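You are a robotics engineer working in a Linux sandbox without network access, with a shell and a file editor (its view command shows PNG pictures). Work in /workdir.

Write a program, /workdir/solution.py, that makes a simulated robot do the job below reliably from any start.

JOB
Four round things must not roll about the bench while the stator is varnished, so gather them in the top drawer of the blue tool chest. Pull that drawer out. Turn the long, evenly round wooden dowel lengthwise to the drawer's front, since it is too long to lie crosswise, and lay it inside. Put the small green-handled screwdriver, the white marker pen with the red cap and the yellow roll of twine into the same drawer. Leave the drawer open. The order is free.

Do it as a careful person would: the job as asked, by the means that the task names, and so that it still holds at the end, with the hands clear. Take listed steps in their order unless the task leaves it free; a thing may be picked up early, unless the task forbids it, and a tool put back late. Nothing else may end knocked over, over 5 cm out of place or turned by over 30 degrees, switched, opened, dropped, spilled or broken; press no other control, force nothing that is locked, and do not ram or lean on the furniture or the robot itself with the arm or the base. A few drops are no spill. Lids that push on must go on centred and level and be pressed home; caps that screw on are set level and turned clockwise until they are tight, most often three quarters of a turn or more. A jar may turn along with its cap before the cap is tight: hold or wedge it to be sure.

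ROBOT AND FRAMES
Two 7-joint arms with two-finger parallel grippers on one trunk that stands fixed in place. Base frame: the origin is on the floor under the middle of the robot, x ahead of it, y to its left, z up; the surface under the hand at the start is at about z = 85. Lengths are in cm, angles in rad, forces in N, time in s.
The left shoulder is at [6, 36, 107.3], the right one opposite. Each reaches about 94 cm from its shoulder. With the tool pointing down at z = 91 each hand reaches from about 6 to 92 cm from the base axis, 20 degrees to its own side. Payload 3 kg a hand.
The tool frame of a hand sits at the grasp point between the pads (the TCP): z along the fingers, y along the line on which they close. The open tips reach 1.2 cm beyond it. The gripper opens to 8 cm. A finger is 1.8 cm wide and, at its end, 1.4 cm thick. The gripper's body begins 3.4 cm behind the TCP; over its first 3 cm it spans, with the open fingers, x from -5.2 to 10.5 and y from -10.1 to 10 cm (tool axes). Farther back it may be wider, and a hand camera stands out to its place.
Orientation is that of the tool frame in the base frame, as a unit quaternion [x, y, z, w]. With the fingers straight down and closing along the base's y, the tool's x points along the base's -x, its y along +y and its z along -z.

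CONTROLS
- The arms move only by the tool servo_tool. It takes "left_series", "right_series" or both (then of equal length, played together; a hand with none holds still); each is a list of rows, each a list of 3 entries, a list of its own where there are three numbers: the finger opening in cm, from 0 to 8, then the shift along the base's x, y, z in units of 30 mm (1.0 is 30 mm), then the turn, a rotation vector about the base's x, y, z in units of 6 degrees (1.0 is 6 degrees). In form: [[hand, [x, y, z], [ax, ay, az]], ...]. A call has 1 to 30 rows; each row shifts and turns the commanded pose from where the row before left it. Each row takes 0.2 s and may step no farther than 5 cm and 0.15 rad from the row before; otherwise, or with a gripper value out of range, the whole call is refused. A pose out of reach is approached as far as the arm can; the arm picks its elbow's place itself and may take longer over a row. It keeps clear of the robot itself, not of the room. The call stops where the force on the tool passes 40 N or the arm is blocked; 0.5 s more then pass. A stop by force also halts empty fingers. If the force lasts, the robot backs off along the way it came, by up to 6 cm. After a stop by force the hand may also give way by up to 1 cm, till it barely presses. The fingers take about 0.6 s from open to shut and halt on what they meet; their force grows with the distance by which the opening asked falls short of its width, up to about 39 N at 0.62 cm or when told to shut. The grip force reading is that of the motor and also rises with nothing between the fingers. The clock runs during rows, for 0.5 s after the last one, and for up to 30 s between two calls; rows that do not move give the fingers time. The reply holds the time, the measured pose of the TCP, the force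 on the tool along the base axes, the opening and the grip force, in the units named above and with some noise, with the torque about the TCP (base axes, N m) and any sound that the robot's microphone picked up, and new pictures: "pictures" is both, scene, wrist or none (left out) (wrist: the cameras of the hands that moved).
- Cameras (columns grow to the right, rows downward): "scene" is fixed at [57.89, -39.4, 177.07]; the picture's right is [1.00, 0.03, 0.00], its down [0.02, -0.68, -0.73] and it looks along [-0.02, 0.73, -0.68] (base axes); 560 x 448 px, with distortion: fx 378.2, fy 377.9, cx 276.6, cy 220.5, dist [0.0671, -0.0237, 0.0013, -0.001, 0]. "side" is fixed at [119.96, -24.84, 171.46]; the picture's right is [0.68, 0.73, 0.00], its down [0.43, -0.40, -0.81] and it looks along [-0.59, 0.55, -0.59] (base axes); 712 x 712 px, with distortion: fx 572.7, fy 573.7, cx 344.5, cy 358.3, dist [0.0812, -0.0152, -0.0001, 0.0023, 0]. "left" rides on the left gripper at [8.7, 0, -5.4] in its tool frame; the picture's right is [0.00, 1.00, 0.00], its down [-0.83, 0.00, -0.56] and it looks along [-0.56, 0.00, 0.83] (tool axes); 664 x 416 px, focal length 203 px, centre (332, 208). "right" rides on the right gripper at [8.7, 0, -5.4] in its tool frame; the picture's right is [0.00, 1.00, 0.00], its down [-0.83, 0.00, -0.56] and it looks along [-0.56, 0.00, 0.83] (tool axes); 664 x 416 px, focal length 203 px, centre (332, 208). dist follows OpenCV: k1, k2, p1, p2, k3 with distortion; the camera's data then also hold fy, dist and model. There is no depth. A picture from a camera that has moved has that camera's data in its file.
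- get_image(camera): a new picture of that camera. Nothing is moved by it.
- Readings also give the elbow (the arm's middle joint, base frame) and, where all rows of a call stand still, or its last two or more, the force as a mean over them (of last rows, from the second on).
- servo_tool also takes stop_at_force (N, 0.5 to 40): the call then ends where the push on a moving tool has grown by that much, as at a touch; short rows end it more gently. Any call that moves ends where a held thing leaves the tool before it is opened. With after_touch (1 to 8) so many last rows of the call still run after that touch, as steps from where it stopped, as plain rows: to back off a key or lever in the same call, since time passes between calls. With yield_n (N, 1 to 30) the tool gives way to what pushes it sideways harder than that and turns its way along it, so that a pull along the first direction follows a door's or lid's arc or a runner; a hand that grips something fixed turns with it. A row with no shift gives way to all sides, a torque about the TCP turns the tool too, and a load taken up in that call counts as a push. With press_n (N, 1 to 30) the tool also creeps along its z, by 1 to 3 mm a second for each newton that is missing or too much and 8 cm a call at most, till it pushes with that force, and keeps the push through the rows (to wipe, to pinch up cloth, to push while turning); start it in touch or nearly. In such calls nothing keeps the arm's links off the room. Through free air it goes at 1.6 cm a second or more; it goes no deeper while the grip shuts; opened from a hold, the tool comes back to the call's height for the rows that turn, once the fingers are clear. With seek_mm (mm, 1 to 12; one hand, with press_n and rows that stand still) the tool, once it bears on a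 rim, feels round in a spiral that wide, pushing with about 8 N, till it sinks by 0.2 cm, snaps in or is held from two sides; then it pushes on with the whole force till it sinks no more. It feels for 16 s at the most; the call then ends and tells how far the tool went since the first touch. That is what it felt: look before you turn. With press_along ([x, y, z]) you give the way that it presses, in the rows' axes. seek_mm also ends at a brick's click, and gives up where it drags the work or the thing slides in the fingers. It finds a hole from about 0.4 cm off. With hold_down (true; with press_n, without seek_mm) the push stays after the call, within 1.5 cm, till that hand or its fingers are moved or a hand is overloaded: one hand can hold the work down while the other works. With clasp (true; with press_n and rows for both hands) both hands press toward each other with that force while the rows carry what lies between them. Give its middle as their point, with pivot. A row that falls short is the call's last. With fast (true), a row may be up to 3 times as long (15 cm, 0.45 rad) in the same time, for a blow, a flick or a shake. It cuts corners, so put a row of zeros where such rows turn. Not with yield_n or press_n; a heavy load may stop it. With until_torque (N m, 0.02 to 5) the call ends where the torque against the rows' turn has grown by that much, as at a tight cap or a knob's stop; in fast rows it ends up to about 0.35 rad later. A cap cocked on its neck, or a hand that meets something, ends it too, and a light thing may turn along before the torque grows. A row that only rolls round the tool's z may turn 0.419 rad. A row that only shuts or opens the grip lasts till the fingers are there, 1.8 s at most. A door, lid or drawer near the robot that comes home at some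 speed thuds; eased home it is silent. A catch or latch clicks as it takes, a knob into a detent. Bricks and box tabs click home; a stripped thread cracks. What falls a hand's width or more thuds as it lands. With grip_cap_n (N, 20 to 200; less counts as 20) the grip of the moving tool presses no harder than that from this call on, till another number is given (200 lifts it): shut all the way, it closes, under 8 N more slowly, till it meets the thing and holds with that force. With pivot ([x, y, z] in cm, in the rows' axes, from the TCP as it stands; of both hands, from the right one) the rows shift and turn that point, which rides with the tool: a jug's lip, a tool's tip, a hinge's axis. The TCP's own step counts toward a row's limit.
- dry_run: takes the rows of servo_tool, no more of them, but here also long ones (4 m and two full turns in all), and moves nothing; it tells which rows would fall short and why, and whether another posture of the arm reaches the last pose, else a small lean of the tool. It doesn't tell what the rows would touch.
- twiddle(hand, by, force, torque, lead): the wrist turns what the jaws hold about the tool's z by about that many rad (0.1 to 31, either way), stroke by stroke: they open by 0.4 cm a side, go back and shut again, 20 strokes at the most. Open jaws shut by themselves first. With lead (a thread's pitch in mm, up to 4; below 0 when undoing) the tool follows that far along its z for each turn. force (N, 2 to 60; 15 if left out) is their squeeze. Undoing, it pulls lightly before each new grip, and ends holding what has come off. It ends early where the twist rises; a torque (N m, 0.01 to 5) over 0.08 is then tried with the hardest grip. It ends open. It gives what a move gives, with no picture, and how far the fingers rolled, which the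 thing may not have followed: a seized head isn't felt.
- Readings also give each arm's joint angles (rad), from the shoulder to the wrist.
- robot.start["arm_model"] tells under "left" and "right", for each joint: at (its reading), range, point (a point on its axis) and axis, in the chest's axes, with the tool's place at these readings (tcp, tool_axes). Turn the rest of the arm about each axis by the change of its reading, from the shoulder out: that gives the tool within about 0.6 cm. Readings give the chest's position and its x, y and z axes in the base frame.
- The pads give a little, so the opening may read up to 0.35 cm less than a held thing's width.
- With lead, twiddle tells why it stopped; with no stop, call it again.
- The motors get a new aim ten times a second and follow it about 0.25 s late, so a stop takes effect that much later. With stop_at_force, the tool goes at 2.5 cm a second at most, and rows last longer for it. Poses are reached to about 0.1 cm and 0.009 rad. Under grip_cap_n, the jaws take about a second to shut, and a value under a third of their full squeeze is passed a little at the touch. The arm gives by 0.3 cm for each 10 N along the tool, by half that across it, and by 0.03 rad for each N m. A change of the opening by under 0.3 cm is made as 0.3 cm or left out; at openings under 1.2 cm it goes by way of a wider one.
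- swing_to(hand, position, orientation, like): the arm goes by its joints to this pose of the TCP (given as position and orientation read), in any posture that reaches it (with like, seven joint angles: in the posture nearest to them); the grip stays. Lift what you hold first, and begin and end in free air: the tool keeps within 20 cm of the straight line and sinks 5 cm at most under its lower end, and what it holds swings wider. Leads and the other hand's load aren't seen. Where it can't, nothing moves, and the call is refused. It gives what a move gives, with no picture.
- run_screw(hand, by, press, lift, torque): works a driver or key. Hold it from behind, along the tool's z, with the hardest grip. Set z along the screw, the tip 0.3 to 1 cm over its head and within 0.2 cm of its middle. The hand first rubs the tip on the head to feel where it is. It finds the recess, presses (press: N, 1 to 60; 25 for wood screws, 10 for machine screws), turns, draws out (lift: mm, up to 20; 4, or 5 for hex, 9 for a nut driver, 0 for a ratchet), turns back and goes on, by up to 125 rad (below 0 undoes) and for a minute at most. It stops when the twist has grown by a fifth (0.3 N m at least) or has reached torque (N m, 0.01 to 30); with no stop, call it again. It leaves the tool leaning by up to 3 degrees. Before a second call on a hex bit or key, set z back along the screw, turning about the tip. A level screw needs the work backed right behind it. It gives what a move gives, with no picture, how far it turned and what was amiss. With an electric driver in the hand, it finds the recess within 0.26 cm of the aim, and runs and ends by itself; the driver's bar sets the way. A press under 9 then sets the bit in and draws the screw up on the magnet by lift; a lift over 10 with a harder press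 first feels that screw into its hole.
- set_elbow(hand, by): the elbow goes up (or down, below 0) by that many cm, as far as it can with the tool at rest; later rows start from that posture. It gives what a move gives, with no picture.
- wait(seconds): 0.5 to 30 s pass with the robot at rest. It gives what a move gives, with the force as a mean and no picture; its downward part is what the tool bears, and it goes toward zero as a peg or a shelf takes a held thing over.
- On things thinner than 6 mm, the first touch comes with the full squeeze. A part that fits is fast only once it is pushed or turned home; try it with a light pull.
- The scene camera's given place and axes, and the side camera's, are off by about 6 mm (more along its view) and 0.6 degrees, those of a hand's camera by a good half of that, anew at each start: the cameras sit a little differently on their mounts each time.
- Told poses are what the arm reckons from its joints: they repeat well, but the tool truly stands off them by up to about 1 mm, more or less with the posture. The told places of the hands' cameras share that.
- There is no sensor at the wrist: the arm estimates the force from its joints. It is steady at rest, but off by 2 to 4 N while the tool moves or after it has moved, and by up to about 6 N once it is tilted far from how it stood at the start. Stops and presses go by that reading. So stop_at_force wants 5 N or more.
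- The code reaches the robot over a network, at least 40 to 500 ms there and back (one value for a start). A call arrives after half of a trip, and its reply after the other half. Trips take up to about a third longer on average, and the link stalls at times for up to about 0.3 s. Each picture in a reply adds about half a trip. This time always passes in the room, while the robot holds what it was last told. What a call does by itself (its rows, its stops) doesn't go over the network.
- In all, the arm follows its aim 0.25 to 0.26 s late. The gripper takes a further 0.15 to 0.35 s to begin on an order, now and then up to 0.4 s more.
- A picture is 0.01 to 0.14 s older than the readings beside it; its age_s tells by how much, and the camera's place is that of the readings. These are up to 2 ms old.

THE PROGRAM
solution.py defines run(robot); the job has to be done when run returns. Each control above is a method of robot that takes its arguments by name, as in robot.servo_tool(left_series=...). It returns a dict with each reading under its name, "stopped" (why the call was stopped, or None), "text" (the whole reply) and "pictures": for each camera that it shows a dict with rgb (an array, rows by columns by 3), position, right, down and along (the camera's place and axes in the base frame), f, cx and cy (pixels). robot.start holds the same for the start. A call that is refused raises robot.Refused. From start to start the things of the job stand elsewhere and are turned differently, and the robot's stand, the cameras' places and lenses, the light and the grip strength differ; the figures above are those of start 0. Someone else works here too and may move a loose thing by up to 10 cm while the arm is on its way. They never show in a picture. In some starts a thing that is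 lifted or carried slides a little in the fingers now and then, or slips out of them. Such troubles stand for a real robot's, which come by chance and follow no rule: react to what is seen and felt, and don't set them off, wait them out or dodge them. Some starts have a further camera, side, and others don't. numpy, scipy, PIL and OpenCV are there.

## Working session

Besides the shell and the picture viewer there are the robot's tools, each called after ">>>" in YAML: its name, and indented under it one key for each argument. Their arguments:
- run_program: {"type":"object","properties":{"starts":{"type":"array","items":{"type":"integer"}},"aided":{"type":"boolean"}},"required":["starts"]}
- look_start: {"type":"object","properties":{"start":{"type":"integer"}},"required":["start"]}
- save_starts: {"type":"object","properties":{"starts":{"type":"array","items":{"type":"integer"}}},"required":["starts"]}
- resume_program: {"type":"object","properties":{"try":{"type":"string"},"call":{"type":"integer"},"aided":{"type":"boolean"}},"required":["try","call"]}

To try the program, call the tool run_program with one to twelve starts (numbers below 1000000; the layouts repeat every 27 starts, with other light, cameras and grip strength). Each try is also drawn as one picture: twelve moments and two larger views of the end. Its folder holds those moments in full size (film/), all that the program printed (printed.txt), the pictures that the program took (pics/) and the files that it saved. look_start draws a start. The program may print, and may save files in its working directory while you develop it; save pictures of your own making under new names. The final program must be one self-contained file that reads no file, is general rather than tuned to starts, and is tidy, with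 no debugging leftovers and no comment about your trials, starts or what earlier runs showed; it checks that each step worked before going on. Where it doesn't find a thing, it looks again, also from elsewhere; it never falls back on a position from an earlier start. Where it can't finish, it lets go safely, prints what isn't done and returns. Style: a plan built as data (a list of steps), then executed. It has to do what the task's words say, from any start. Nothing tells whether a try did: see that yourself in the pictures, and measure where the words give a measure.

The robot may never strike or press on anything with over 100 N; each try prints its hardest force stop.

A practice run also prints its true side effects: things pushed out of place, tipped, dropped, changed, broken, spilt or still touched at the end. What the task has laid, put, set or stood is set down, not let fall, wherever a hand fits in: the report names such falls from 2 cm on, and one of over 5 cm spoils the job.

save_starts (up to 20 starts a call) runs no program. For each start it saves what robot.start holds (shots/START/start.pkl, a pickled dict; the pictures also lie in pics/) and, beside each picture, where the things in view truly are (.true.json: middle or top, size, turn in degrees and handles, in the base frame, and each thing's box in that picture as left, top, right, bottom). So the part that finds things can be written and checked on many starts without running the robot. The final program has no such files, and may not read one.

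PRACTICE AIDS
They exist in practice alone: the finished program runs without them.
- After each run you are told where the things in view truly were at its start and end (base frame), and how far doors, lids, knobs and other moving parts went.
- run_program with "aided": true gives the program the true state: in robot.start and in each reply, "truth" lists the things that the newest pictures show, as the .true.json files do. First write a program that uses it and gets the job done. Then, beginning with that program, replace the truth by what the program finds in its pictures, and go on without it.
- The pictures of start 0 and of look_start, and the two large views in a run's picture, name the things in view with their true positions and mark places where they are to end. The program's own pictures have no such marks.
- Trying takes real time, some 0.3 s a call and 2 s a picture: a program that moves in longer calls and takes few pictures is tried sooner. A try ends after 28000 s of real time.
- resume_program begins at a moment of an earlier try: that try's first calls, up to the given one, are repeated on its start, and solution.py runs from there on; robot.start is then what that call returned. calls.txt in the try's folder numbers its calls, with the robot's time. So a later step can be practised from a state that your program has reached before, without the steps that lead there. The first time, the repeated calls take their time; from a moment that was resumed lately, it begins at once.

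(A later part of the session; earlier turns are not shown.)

```bash
cd /workdir/dev; ls; cat p0_head.py p1_view.py
```

```text
base.py
camio.py
common.py
ex1.py
ex2.py
ex3.py
mv.py
p0_head.py
p1_view.py
p2_find.py
t1.py
t2.py
t3.py
t4.py
t5.py
t6.py
tile.py
"""Gather the dowel, the screwdriver, the marker and the twine in the top drawer of the tool chest.

The left arm does the work and its hand camera does the seeing; the right arm is parked aside.
Lengths are in cm, forces in N, and everything is in the base frame unless it says otherwise.
"""
from dataclasses import dataclass, replace
from itertools import product

import cv2
import numpy as np
from scipy import ndimage, optimize
from scipy.spatial.transform import Rotation

UP = np.array([0.0, 0.0, 1.0])
NOMINAL_BENCH_Z = 85.0
CAMERA_IN_TOOL = np.array([8.7, 0.0, -5.4])


class Trouble(Exception):
    """A step did not work out."""


# ---------------------------------------------------------------- geometry

def unit(v):
    v = np.asarray(v, float)
    return v / np.linalg.norm(v)


def heading(angle):
    return np.array([np.cos(angle), np.sin(angle), 0.0])


def bearing(v):
    return float(np.arctan2(v[1], v[0]))


def turn(axis, angle):
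    return cv2.Rodrigues(np.asarray(axis, float) * angle)[0]


def turn_between(a, b):
    """The rotation vector that takes frame a to frame b."""
    return Rotation.from_matrix(b @ a.T).as_rotvec()


def frame(z, x):
    z = unit(z)
    x = unit(x - z * (x @ z))
    return np.column_stack([x, np.cross(z, x), z])


def pointing_down(camera_side, lean=0.0):
    """Fingers down with the camera toward camera_side, the fingertips leaning that way by lean."""
    return frame(-UP * np.cos(lean) + camera_side * np.sin(lean), camera_side)


def at_height(p, z):
    return np.array([p[0], p[1], z])


def box_points(box, step):
    """Points on the faces of a box given as (low, high) for each of its three axes."""
    axes = [np.linspace(lo, hi, max(2, int(np.ceil((hi - lo) / step)) + 1)) for lo, hi in box]
    points = np.array(list(product(*axes)))
    return points[np.isclose(points[:, :, None], np.array(box)).any(axis=(1, 2))]


def box_distance(points, box):
    box = np.array(box)
    d = np.abs(points - box.mean(axis=1)) - (box[:, 1] - box[:, 0]) / 2
    return np.linalg.norm(np.maximum(d, 0), axis=-1) + np.minimum(d.max(axis=-1), 0)


def segment_distance(points, a, b):
    t = np.clip((points - a) @ (b - a) / ((b - a) @ (b - a)), 0, 1)
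    return np.linalg.norm(points - a - t[..., None] * (b - a), axis=-1)


# ---------------------------------------------------------------- the hand's shape, in tool axes

FINGERTIP = 1.2
PALM = 3.4
HAND_BOXES = [
    ((-2.1, 2.1), (-10.2, 10.2), (-6.0, -PALM)),
    ((-3.0, 3.0), (-10.2, 10.2), (-11.0, -6.0)),
    ((-5.4, -3.0), (-1.8, 1.8), (-7.8, -4.2)),
    ((7.3, 11.3), (-1.8, 1.8), (-8.0, -4.5)),
    ((3.0, 7.3), (-1.8, 1.8), (-9.5, -6.5)),
    ((-3.0, 3.0), (-9.8, 9.8), (-15.5, -11.0)),
]


def finger_boxes(gap):
    boxes = []
    for width, inner, outer, depth in ((0.9, 0.0, 1.45, (-0.7, FINGERTIP)), (1.0, 0.3, 2.0, (-1.7, -0.7)),
                                       (1.1, 0.8, 2.6, (-PALM, -1.7))):
        boxes.append(((-width, width), (gap / 2 + inner, gap / 2 + outer), depth))
        boxes.append(((-width, width), (-gap / 2 - outer, -gap / 2 - inner), depth))
    return boxes


# ---------------------------------------------------------------- pictures

# Hue (degrees), chroma and log brightness of a colour, each as the limits (none, full, full, none).
COLOURS = {
    "wood": ((42, 52, 68, 75), (0.11, 0.22, 0.45, 0.6), (-1.9, -1.4, 0.2, 0.5)),
    "yellow": ((62, 71, 102, 115), (0.1, 0.22, 0.7, 0.9), (-1.2, -0.6, 2, 3)),
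    "green": ((120, 135, 190, 205), (0.08, 0.22, 8, 9), None),
    "red": ((-30, -18, 20, 32), (0.15, 0.45, 8, 9), None),
    "white": (None, (-2, -1, 0.16, 0.25), (-0.15, 0.2, 2, 3)),
    "blue": ((200, 212, 255, 268), (0.15, 0.4, 8, 9), None),
    "dark": (None, (-2, -1, 0.2, 0.35), (-9, -8, -0.55, -0.25)),
    "metal": (None, (-2, -1, 0.16, 0.25), (-0.7, -0.3, 2, 3)),
}


class Grid:
    """A level grid of cells; rows run along its first axis."""

    def __init__(self, middle, half_size, cell, angle=0.0):
        self.middle = at_height(middle, 0.0)
        self.cell = cell
        self.axes = np.array([heading(angle), heading(angle + np.pi / 2)])
        self.shape = tuple(int(2 * h / cell) + 1 for h in half_size)
        self.half = (np.array(self.shape) - 1) / 2

    def point(self, index, z):
        return self.middle + (np.asarray(index) - self.half) * self.cell @ self.axes + z * UP

    def index(self, points):
        return (points - self.middle) @ self.axes.T / self.cell + self.half

    def points(self, z):
        return self.point(np.moveaxis(np.indices(self.shape), 0, -1), z)


class View:
    """A picture with its camera. gap is the finger opening if the camera rides on a hand."""

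    def __init__(self, picture, gap=None):
        self.rgb = np.asarray(picture["rgb"], np.uint8)
        self.told_position = np.array(picture["position"], float)
        told_axes = np.column_stack([picture[k] for k in ("right", "down", "along")])
        self.told_axes = Rotation.from_matrix(told_axes).as_matrix()
        self.position, self.axes = self.told_position, self.told_axes
        self.focal = np.array([picture["f"], picture.get("fy", picture["f"])], float)
        self.centre = np.array([picture["cx"], picture["cy"]], float)
        self.lens = np.array(picture.get("dist", np.zeros(5)), float)
        self.open_view = np.ones(self.rgb.shape[:2], np.uint8)
        if gap is not None:
            self.mask_hand(gap)
        self.features, self.likenesses = None, {}

    def mask_hand(self, gap):
        tool_to_camera = np.array([[0, 1, 0], [-0.828, 0, -0.561], [-0.561, 0, 0.828]])
        for box in finger_boxes(gap):
            corners = np.array(list(product(*[(lo - 0.3, hi + 0.3) for lo, hi in box])))
            seen = (corners - CAMERA_IN_TOOL) @ tool_to_camera.T
            pixels = seen[:, :2] / seen[:, 2:] * self.focal + self.centre
            cv2.fillConvexPoly(self.open_view, cv2.convexHull(pixels.astype(np.int32)), 0)
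        self.open_view[int(self.centre[1] + 0.74 * self.focal[1]):] = 0

    def balanced(self):
        """The picture scaled so that its large, nearly grey areas are grey and of brightness 1."""
        image = self.rgb.astype(np.float32) + 4
        pixels = image[self.open_view > 0][::7]
        top = pixels.max(axis=1)
        dull = (top - pixels.min(axis=1)) / top
        usable = (top > 70) & (top < 250)
        if usable.sum() < 100:
            return image / 140
        grey = pixels[usable & (dull <= np.percentile(dull[usable], 60))]
        cast = np.median(grey / grey.mean(axis=1, keepdims=True), axis=0)
        return image / (cast * np.median(grey.mean(axis=1))).astype(np.float32)

    def likeness(self, colour):
        """For each pixel, from 0 to 1, how well it fits one of COLOURS."""
        if self.features is None:
            image = cv2.GaussianBlur(self.balanced(), (0, 0), 0.6)
            warm, yellow = np.log(image[..., 0] / image[..., 1]), np.log(image[..., 1] / image[..., 2])
            hue = (np.degrees(np.arctan2(yellow, warm)) + 70) % 360 - 70
            self.features = hue, np.hypot(warm, yellow), np.log(image.mean(axis=2))
        if colour not in self.likenesses:
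            fits = [np.interp(feature, limits, [0, 1, 1, 0])
                    for feature, limits in zip(self.features, COLOURS[colour]) if limits]
            self.likenesses[colour] = np.prod(fits, axis=0).astype(np.float32)
        return self.likenesses[colour]

    def remount(self, error):
        """Apply the mounting error: a shift and a rotation vector, in the camera's own axes."""
        self.position = self.told_position + self.told_axes @ error[:3]
        self.axes = self.told_axes @ cv2.Rodrigues(error[3:6])[0]
        return self

    def project(self, points):
        seen = (points - self.position) @ self.axes
        flat = seen[..., :2] / np.maximum(seen[..., 2:], 0.1)
        if self.lens.any():
            r2 = np.minimum((flat ** 2).sum(axis=-1, keepdims=True), 2.0)
            flat = flat * (1 + self.lens[0] * r2 + self.lens[1] * r2 ** 2)
        return np.where(seen[..., 2:] > 0.1, flat * self.focal + self.centre, -1e4)

    def on_level(self, pixels, z):
        """Where the rays of these pixels of a hand camera meet the height z."""
        flat = (pixels - self.centre) / self.focal
        rays = np.concatenate([flat, np.ones_like(flat[..., :1])], axis=-1) @ self.axes.T
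        return self.position + rays * (z - self.position[2]) / rays[..., 2:]

    def sample(self, image, points):
        """The image's values at a 2-D array of points, and which of the points are in view."""
        pixels = self.project(points).astype(np.float32)
        values = cv2.remap(image, pixels, None, cv2.INTER_LINEAR)
        return values, cv2.remap(self.open_view, pixels, None, cv2.INTER_NEAREST) > 0

    def grey(self):
        return cv2.cvtColor(self.rgb, cv2.COLOR_RGB2GRAY).astype(np.float32)


def texture(grey, seen, sigma):
    """Local contrast alone, as an 8-bit image."""
    weight = seen.astype(np.float32)

    def mean(image):
        return cv2.GaussianBlur(image * weight, (0, 0), sigma) / (cv2.GaussianBlur(weight, (0, 0), sigma) + 1e-3)

    detail = grey - mean(grey)
    return np.clip(128 + 45 * weight * detail / np.sqrt(mean(detail ** 2) + 9), 0, 255).astype(np.uint8)


def match_on_bench(a, b):
    """Pixels of the two views that show the same spots of the bench."""
    grid = Grid((a.position + b.position) / 2 + [12, 0, 0], (45, 50), 0.2)
    points = grid.points(NOMINAL_BENCH_Z)
    images, common = [], np.ones(grid.shape, bool)
    for view in (a, b):
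        grey, seen = view.sample(view.grey(), points)
        common &= seen & (np.linalg.norm(points - view.position, axis=-1) < 68)
        images.append(texture(cv2.GaussianBlur(grey, (0, 0), 1.0), seen, 6))
    common = cv2.erode(common.astype(np.uint8), np.ones((21, 21), np.uint8))
    spots = cv2.goodFeaturesToTrack(images[0], 400, 0.05, 10, mask=common, blockSize=9)
    if spots is None:
        return np.zeros((0, 2)), np.zeros((0, 2))
    flow = dict(winSize=(21, 21), maxLevel=1)
    there, found, _ = cv2.calcOpticalFlowPyrLK(images[0], images[1], spots, None, **flow)
    back, _, misfit = cv2.calcOpticalFlowPyrLK(images[1], images[0], there, None, **flow)
    good = ((found[:, 0] > 0) & (np.linalg.norm(back - spots, axis=-1)[:, 0] < 0.3) & (misfit[:, 0] < 20)
            & (np.linalg.norm(there - spots, axis=-1)[:, 0] < 7))
    return tuple(view.project(grid.point(cells[good, 0, ::-1], NOMINAL_BENCH_Z))
                 for view, cells in ((a, spots), (b, there)))


def calibrate(views):
    """The hand camera's mounting error and the bench's height, from overlapping views of the bench."""
    pairs = [(a, b, *match_on_bench(a, b)) for i, a in enumerate(views) for b in views[i + 1:i + 4]]
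    if sum(len(pair[2]) for pair in pairs) < 200:
        return np.zeros(6), NOMINAL_BENCH_Z
    spread = np.array([0.3, 0.3, 0.3, 0.006, 0.006, 0.006, 0.3])

    def gaps(x):
        for view in views:
            view.remount(x * spread)
        z = NOMINAL_BENCH_Z + x[6] * spread[6]
        return np.concatenate([(a.on_level(pa, z) - b.on_level(pb, z))[:, :2] for a, b, pa, pb in pairs])

    x = np.zeros(7)
    for scale in (0.4, 0.25, 0.15, 0.1, 0.1, 0.1):
        weight = 0.15 / scale / (1 + (gaps(x) ** 2).sum(axis=1, keepdims=True) / scale ** 2)
        x = optimize.least_squares(lambda v: np.append(gaps(v) * weight, v), x, max_nfev=4).x
    return (x * spread)[:6], NOMINAL_BENCH_Z + x[6] * spread[6]


def stereo_points(a, b, bench_z):
    """Points on the surfaces that two views from about the same height both show."""
    base = b.position - a.position
    length, along = np.linalg.norm(base), unit(base)
    axes = frame(-UP + along * along[2], along)
    focal, half, levels = 180.0, 300, 96
    u, v = np.meshgrid(np.arange(-half - levels, half), np.arange(-half, half))
    rays = np.stack([u / focal, v / focal, np.ones(u.shape)], axis=-1) @ axes.T
    images, masks = [], []
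    for view in (a, b):
        grey, seen = view.sample(view.grey(), view.position + rays)
        images.append(grey.astype(np.uint8))
        masks.append(ndimage.binary_erosion(seen, iterations=4))
    least = int(focal * length / (a.position[2] - bench_z + 4))
    matcher = cv2.StereoSGBM_create(least, levels, 5, P1=200, P2=1200, disp12MaxDiff=1, preFilterCap=31,
                                    uniquenessRatio=12, speckleWindowSize=50, speckleRange=1,
                                    mode=cv2.STEREO_SGBM_MODE_HH4)
    shift = matcher.compute(*images).astype(np.float32) / 16
    rows, columns = np.indices(shift.shape, np.float32)
    good = (shift > least + 0.5) & masks[0]
    good &= cv2.remap(masks[1].astype(np.uint8), columns - shift, rows, cv2.INTER_NEAREST) > 0
    left = images[0].astype(np.float32)
    right = cv2.remap(images[1], columns - shift, rows, cv2.INTER_LINEAR).astype(np.float32)
    slopes = [cv2.Sobel(image, cv2.CV_32F, 1, 0) for image in (left, right)]
    cross, power_a, power_b = (cv2.blur(slopes[i] * slopes[j], (5, 5)) for i, j in ((0, 1), (0, 0), (1, 1)))
    good &= cross > 0.65 * np.sqrt((power_a + 150) * (power_b + 150))
    return a.position + rays[good] * (focal * length / shift[good])[:, None]


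class Relief:
    """How high things stand above the bench, as far as several pairs of views agree on it."""

    TALLEST = 34

    def __init__(self, views, bench_z):
        self.grid = Grid((60, 10), (45, 70), 0.5)
        maps = []
        for i, a in enumerate(views):
            for b in views[i + 1:i + 3]:
                if 4 < np.linalg.norm(a.position - b.position) < 22:
                    maps += [self.height_map(stereo_points(*pair, bench_z), bench_z) for pair in ((a, b), (b, a))]
        maps = np.sort(maps + [np.full(self.grid.shape, -1.0)] * 4, axis=0)
        agreed = maps[3:] - maps[:-3] < 0.6 + 0.08 * maps[3:]
        heights = np.where(agreed, maps[1:-2], 0).max(axis=0)
        self.heights = ndimage.grey_opening(np.where(heights > 0.8, heights, 0), (2, 2))

    def height_map(self, points, bench_z):
        index = np.round(self.grid.index(points)).astype(int)
        heights = points[:, 2] - bench_z
        good = ((index >= 0) & (index < self.grid.shape)).all(axis=1) & (heights < self.TALLEST)
        result = np.full(self.grid.shape, -1.0)
        np.maximum.at(result, tuple(index[good].T), heights[good])
        return result
```

```bash
cd /workdir/dev; cat p2_find.py
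```

```text
# ---------------------------------------------------------------- finding things

def climb(score, steps, rounds=5):
    """The offsets, one for each step, that score best on ever finer lattices. score rates rows of offsets."""
    steps = np.array(steps, float)
    lattice = np.array(list(product(range(-2, 3), repeat=len(steps))))
    lattice = lattice[np.argsort(np.abs(lattice).sum(axis=1), kind="stable")]
    best = np.zeros(len(steps))
    for level in range(rounds):
        tries = best + lattice * steps * 0.55 ** level
        best = tries[np.argmax(score(tries))]
    return best


def overhead(views, colour, grid, z):
    """A map of the colour at height z, as the mean over the views that show each cell."""
    points = grid.points(z)
    total, count = np.zeros(grid.shape, np.float32), np.full(grid.shape, 1e-3, np.float32)
    for view in views:
        values, seen = view.sample(view.likeness(colour), points)
        total += values * seen
        count += seen
    return total / count


def best_matches(views, grid, z, stencil, count):
    """Places and angles where the stencil, a list of (colour, weight, level points), fits best."""
    maps = {colour: overhead(views, colour, grid, z) for colour in {entry[0] for entry in stencil}}
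    half = int(max(np.linalg.norm(points, axis=1).max() for _, _, points in stencil) / grid.cell) + 2
    angles = np.radians(np.arange(0, 360, 6))
    scores = np.zeros((len(angles),) + grid.shape, np.float32)
    for score, angle in zip(scores, angles):
        axes = np.array([heading(angle), heading(angle + np.pi / 2)]) @ grid.axes.T / grid.cell
        for colour, image in maps.items():
            kernel = np.zeros((2 * half + 1,) * 2, np.float32)
            for _, weight, points in (entry for entry in stencil if entry[0] == colour):
                np.add.at(kernel, tuple(np.round(points @ axes + half).astype(int).T), weight / len(points))
            score += cv2.filter2D(image, -1, kernel, borderType=cv2.BORDER_CONSTANT)
    best, matches = scores.max(axis=0), []
    for _ in range(count):
        cell = np.unravel_index(best.argmax(), best.shape)
        matches.append((grid.point(cell, z), angles[scores[:, cell[0], cell[1]].argmax()]))
        best[np.linalg.norm(grid.points(z) - matches[-1][0], axis=-1) < 5] = -9
    return matches


def patch(xs, ys):
    return np.array(list(product(xs, ys)), float)


def seen_mean(views, colour, points_for):
    """Per row of points, the mean likeness where they are in view, and the largest share that one view shows."""
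    total = count = share = 0
    for view in views:
        values, seen = view.sample(view.likeness(colour), points_for(view))
        total, count = total + (values * seen).sum(axis=1), count + seen.sum(axis=1)
        share = np.maximum(share, seen.mean(axis=1))
    return (total + 0.5) / (count + 1), share


@dataclass(frozen=True)
class Kind:
    """A round thing: parts are (from, to, radius, colour) along its axis, grips the stretch to hold it by."""
    name: str
    parts: tuple
    grips: tuple
    best_grip: float
    two_ended: bool = False

    @property
    def radius(self):
        return max(part[2] for part in self.parts)

    @property
    def half_length(self):
        return self.parts[-1][1]

    def skin(self):
        """Spheres that fill the thing, as (place along the axis, place across it, radius)."""
        spheres = []
        for lo, hi, radius, _ in self.parts:
            r = min(radius, 1.4, (hi - lo) / 2)
            places = np.linspace(lo + r, hi - r, int((hi - lo - 2 * r) / 0.6) + 2)
            spheres += [(t, across, r) for t in places for across in {0.0, radius - r, r - radius}]
        return np.array(spheres)


DOWEL = Kind("wooden dowel", ((-12.45, 12.45, 1.38, "wood"),), (-5.0, 5.0), 0.0, two_ended=True)
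TWINE = Kind("roll of twine", ((-3.9, 3.9, 2.75, "yellow"),), (-1.5, 1.5), 0.0, two_ended=True)
MARKER = Kind("marker pen", ((-6.75, -6.0, 0.9, "red"), (-6.0, 2.0, 0.9, "white"), (2.1, 6.75, 0.93, "red")),
              (-4.0, 4.0), 0.3)
SCREWDRIVER = Kind("screwdriver", ((-9.15, -4.2, 1.05, "green"), (-4.2, -1.8, 0.75, "green"),
                                   (-1.8, 9.15, 0.25, None)), (-7.5, -4.5), -5.5)


@dataclass(frozen=True)
class Thing:
    """Where a thing of some kind is, and how well the pictures agreed with that."""
    kind: Kind
    middle: np.ndarray
    axis: np.ndarray
    fit: float = 0.0

    def at(self, t):
        return self.middle + t * self.axis

    def reversed(self):
        return replace(self, axis=-self.axis)

    def moved(self, shift, rotation):
        return replace(self, middle=shift + rotation @ self.middle, axis=rotation @ self.axis)

    def distance(self, points):
        """Signed distance from its surface."""
        offset = points - self.middle
        along = offset @ self.axis
        off_axis = np.linalg.norm(offset - along[..., None] * self.axis, axis=-1)
        flat = np.stack([along, off_axis], axis=-1)
        return np.min([box_distance(flat, ((lo, hi), (-r, r))) for lo, hi, r, _ in self.kind.parts], axis=0)

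    def offset_from(self, other):
        """How far its ends are from those of another sighting."""
        tip = self.kind.half_length
        ways = (self, self.reversed()) if self.kind.two_ended else (self,)
        return min(max(np.linalg.norm(way.at(t) - other.at(t)) for t in (-tip, tip)) for way in ways)


def outline_points(view, middles, axes, layout):
    """Points laid over a cylinder as the view shows it. Rows of layout: along, across, overhang of an end's disc."""
    on_axis = middles[:, None] + layout[:, :1] * axes[:, None]
    rays = on_axis - view.position
    across = np.cross(axes[:, None], rays)
    depth = np.linalg.norm(across, axis=-1, keepdims=True)
    slant = np.abs((rays * axes[:, None]).sum(axis=-1, keepdims=True)) / depth
    return on_axis + layout[:, 1:2] * across / depth + layout[:, 2:] * slant * axes[:, None]


def colour_fit(kind, views, middles, axes):
    """For each pose: how well the colours inside and just outside the outline agree, and the share in view."""
    coloured = [part for part in kind.parts if part[3]]
    fit, in_view, length = 0, 0, sum(hi - lo for lo, hi, _, _ in coloured)

    def mean(colour, layout):
        return seen_mean(views, colour, lambda view: outline_points(view, middles, axes, np.array(layout)))

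    for lo, hi, r, colour in coloured:
        along = np.linspace(lo + 0.25, hi - 0.25, int((hi - lo) / 0.8) + 2)
        inside, share = mean(colour, [(t, k * r, 0) for t in along for k in (-0.85, -0.6, 0, 0.6, 0.85)])
        outside = 0.0
        if colour != "white":
            outside = mean(colour, [(t, k * (r + d), 0) for t in along for k in (-1, 1) for d in (0.15, 0.4, 0.7)])[0]
        fit = fit + (inside - outside) * (hi - lo) / length
        in_view = in_view + share * (hi - lo) / length
    for (lo, hi, r, colour), way in ((coloured[0], -1), (coloured[-1], 1)):
        end = hi if way > 0 else lo
        inside, outside = (mean(colour, [(end + sign * way * d, k * r, way * r * np.sqrt(1 - k * k))
                                         for d in (0.1, 0.3, 0.55) for k in (-0.5, 0, 0.5)])[0] for sign in (-1, 1))
        fit = fit + 0.2 * (inside - outside)
    return fit / 1.4, in_view


def shaft_fit(kind, views, middles, axes):
    """For each pose: how clearly a thin line runs where the bare steel part should be."""
    lo, hi = kind.parts[-1][:2]
    along, across = np.linspace(lo + 0.5, hi - 0.5, 24), (-0.6, -0.45, -0.15, 0, 0.15, 0.45, 0.6)
    layout = np.array([(t, d, 0) for t in along for d in across])
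    total, count = 0, 0
    for view in views:
        values, seen = view.sample(np.log(view.grey() + 20), outline_points(view, middles, axes, layout))
        values, seen = values.reshape(-1, 24, 7), seen.reshape(-1, 24, 7).all(axis=2)
        steps = [values[..., 2:5] - values[..., side].mean(axis=2, keepdims=True) for side in ([0, 1], [5, 6])]
        sums = [(step * seen[..., None]).sum(axis=1) for step in steps]
        total = total + np.sqrt(np.maximum(sums[0] * sums[1], 0)).mean(axis=1)
        count = count + seen.sum(axis=1)
    return np.tanh(total / (count + 6) / 0.2)


def refine(thing, views, moves):
    """Fit the thing to the views. moves are (shift, rotation vector) steps; turns are about its best grip."""
    kind = thing.kind
    shifts, spins = (np.array([move[i] for move in moves], float) for i in (0, 1))

    def poses(offsets):
        axes = Rotation.from_rotvec(offsets @ spins).apply(thing.axis)
        return thing.at(kind.best_grip) + offsets @ shifts - kind.best_grip * axes, axes

    def score(offsets):
        fit, in_view = colour_fit(kind, views, *poses(offsets))
        fit = fit * np.minimum(1, in_view / 0.5)
        if kind.parts[-1][3] is None:
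            fit = 0.85 * fit + 0.25 * shaft_fit(kind, views, *poses(offsets))
        return fit

    best = climb(score, np.ones(len(moves)))[None]
    middles, axes = poses(best)
    return Thing(kind, middles[0], axes[0], float(score(best)[0]))


def refine_lying(thing, views):
    none = np.zeros(3)
    spin = 0.9 / max(thing.kind.half_length, 6)
    return refine(thing, views, [(0.5 * thing.axis, none), (0.35 * np.cross(UP, thing.axis), none),
                                 (none, 0.6 * spin * UP)])


def find_thing(kind, views, grid, floor_z):
    """The best sighting of the thing lying at the height floor_z within the grid, however poor."""
    stencil = []
    for lo, hi, r, colour in kind.parts:
        if colour:
            along = np.arange(lo + 0.2, hi, 0.25)
            stencil.append((colour, hi - lo, patch(along, np.linspace(-0.7 * r, 0.7 * r, 5))))
            stencil.append((colour, (lo - hi) * (0.2 if colour == "white" else 1),
                            patch(along, [k * (r + d) for k in (-1, 1) for d in (0.7, 1.1, 1.5)])))
    coloured = [part for part in kind.parts if part[3]]
    pivot = (coloured[0][0] + coloured[-1][1]) / 2
    for (lo, hi, r, colour), way in ((coloured[0], -1), (coloured[-1], 1)):
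        beyond = (hi if way > 0 else lo) + way * np.array([1.2, 1.6, 2.0])
        stencil.append((colour, -2.0, patch(beyond, np.linspace(-0.7 * r, 0.7 * r, 5))))
    stencil = [(colour, weight, points - [pivot, 0]) for colour, weight, points in stencil]
    sightings = []
    for place, angle in best_matches(views, grid, floor_z + kind.radius, stencil, 3):
        for offset in (0, np.pi / 2) if kind is TWINE else (0,) if kind.two_ended else (0, np.pi):
            axis = heading(angle + offset)
            sightings.append(refine_lying(Thing(kind, place - pivot * axis, axis), views))
    return refine_lying(max(sightings, key=lambda thing: thing.fit), views)


@dataclass(frozen=True)
class Chest:
    """The tool chest. Its own axes: out of its front, along the front, up; from the foot of the front's middle."""
    origin: np.ndarray
    angle: float
    drawn: float = 0.0
    fit: float = 0.0

    HALF_WIDTH, DEPTH, HEIGHT, RIM = 24.5, 22.5, 30.0, 0.8
    PULL_REACH, PULL_HALF_WIDTH, PULL_TOP, PULL_HEIGHT, PULL_SPACING = 3.75, 19.8, 25.8, 2.45, 5.6
    TRAVEL, PANEL, PANEL_TOP, FLOOR, INNER_HALF_WIDTH, INNER_DEPTH = 17.5, 1.8, 26.1, 22.0, 21.0, 20.0

    @property
    def axes(self):
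        return turn(UP, self.angle)

    @property
    def out(self):
        return heading(self.angle)

    @property
    def side(self):
        return heading(self.angle + np.pi / 2)

    @property
    def front_wall(self):
        return self.drawn - self.PANEL

    @property
    def floor_z(self):
        return self.origin[2] + self.FLOOR

    def world(self, *point):
        return self.origin + self.axes @ np.array(point, float)

    def local(self, points):
        return (points - self.origin) @ self.axes

    def boxes(self):
        wide, inner, pull, low = self.HALF_WIDTH, self.INNER_HALF_WIDTH, self.PULL_HALF_WIDTH, self.FLOOR - 1.8
        back = self.front_wall - self.INNER_DEPTH
        return [((-self.DEPTH, 0), (-wide, wide), (self.PANEL_TOP, self.HEIGHT)),
                ((-self.DEPTH, back), (-wide, wide), (0, self.HEIGHT)),
                ((-self.DEPTH, 0), (inner, wide), (0, self.HEIGHT)),
                ((-self.DEPTH, 0), (-wide, -inner), (0, self.HEIGHT)),
                ((-self.DEPTH, self.PULL_REACH), (-wide, wide), (0, low)),
                ((self.front_wall, self.drawn), (-23, 23), (low, self.PANEL_TOP)),
                ((self.drawn, self.drawn + self.PULL_REACH), (-pull, pull), (low + 3, self.PULL_TOP)),
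                ((back, self.drawn), (inner, 23), (low, self.PANEL_TOP - 0.5)),
                ((back, self.drawn), (-23, -inner), (low, self.PANEL_TOP - 0.5))]

    def distance(self, points, floor=True):
        """Signed distance from the chest and its top drawer, with or without the drawer's floor."""
        boxes = self.boxes()
        if floor:
            boxes.append(((-self.DEPTH, self.drawn), (-23, 23), (self.FLOOR - 1.8, self.FLOOR)))
        local = self.local(points)
        return np.min([box_distance(local, box) for box in boxes], axis=0)

    def holds(self, thing):
        ends = self.local(np.array([thing.at(way * thing.kind.half_length) for way in (-1, 1)]))
        return bool((np.abs(ends[:, 1]) < self.INNER_HALF_WIDTH + 1).all() and (ends[:, 0] < self.front_wall + 1).all())


def fit_chest(chest, views, marks, steps):
    """Shift and turn the chest till its marks, (colour, weight, points in its own axes), agree with the views."""
    def score(offsets):
        turns = Rotation.from_rotvec((chest.angle + offsets[:, 2:]) * UP).as_matrix()
        origins = chest.origin + offsets[:, :2] @ chest.axes.T[:2]
        total = 0
        for colour, weight, points in marks:
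            placed = origins[:, None] + np.einsum("nij,pj->npi", turns, np.array(points, float))
            total = total + weight * seen_mean(views, colour, lambda view: placed)[0]
        return total / sum(weight for _, weight, _ in marks if weight > 0)

    best = climb(score, steps, 6)
    return replace(chest, origin=chest.world(best[0], best[1], 0), angle=chest.angle + best[2],
                   fit=float(score(best[None])[0]))


def find_chest(views, bench_z):
    """Roughly where the chest is: a dark top in a blue rim, with bright pulls on one side."""
    c = Chest
    half_depth, across = c.DEPTH / 2 - c.RIM / 2, c.HALF_WIDTH - c.RIM / 2
    rim = np.vstack([patch((-half_depth, half_depth), np.linspace(-across, across, 40)),
                     patch(np.linspace(-half_depth, half_depth, 25), (-across, across))])
    mat = patch(np.linspace(2 - half_depth, half_depth - 2, 10), np.linspace(2 - across, across - 2, 20))
    stencil = [("blue", 1.0, rim), ("dark", 1.0, mat), ("blue", -1.0, mat)]
    marks = [(colour, weight, [(x - c.DEPTH / 2, y, c.HEIGHT) for x, y in points]) for colour, weight, points in stencil]
    pulls = [(c.PULL_REACH - 0.4, y, c.PULL_TOP - 0.5 - k * c.PULL_SPACING) for y in range(-18, 19, 3) for k in range(3)]
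    sightings = []
    for place, angle in best_matches(views, Grid((65, 20), (65, 100), 1.0), bench_z + c.HEIGHT, stencil, 2):
        for facing in (angle, angle + np.pi):
            guess = Chest(at_height(place + heading(facing) * c.DEPTH / 2, bench_z), facing)
            guess = fit_chest(guess, views, marks, (1.0, 1.0, 0.035))
            in_front = [view for view in views if guess.local(view.position)[0] > 10]
            if in_front:
                sightings.append(fit_chest(guess, in_front, marks + [("metal", 0.7, pulls), ("blue", -0.7, pulls)],
                                           (0.01, 0.01, 0.001)))
    return max(sightings, key=lambda chest: chest.fit, default=None)


def measure_chest(chest, views):
    """The chest's exact place, from the edges of its blue front in views from above and in front of it."""
    c, marks = Chest, []
    for way in (1, -1):
        widths = way * np.array([0.08, 0.2, 0.35, 0.55, 0.8])
        marks += [
            ("blue", way, [(d - c.RIM, y, c.HEIGHT) for d in widths for y in np.linspace(-21, 21, 29)]),
            ("blue", way, [(0, k * (c.HALF_WIDTH - d), z) for d in widths for k in (-1, 1) for z in range(4, 29, 2)]),
        ]
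    return fit_chest(fit_chest(chest, views, marks, (0.6, 0.6, 0.02)), views, marks, (0.15, 0.15, 0.005))


def measure_drawer(chest, views):
    """The chest with how far its top drawer is out, from the blue top edge of the drawer's front; or None."""
    drawn = np.arange(2.0, Chest.TRAVEL + 2, 0.1)
    marks = [(1.0, -0.9 + np.array([-0.6, -0.3, 0, 0.3, 0.6])), (-0.5, np.array([0.3, 0.6, 0.9])),
             (-0.5, -Chest.PANEL - np.array([0.3, 0.6, 0.9]))]
    score = 0
    for weight, offsets in marks:
        points = np.array([chest.world(d, y, Chest.PANEL_TOP - 0.1) for d in offsets for y in range(-18, 19, 2)])
        placed = points + drawn[:, None, None] * chest.out
        score = score + weight * seen_mean(views, "blue", lambda view: placed)[0]
    if score.max() < 0.4:
        return None
    return replace(chest, drawn=float(drawn[score > score.max() - 0.03].mean()))
```

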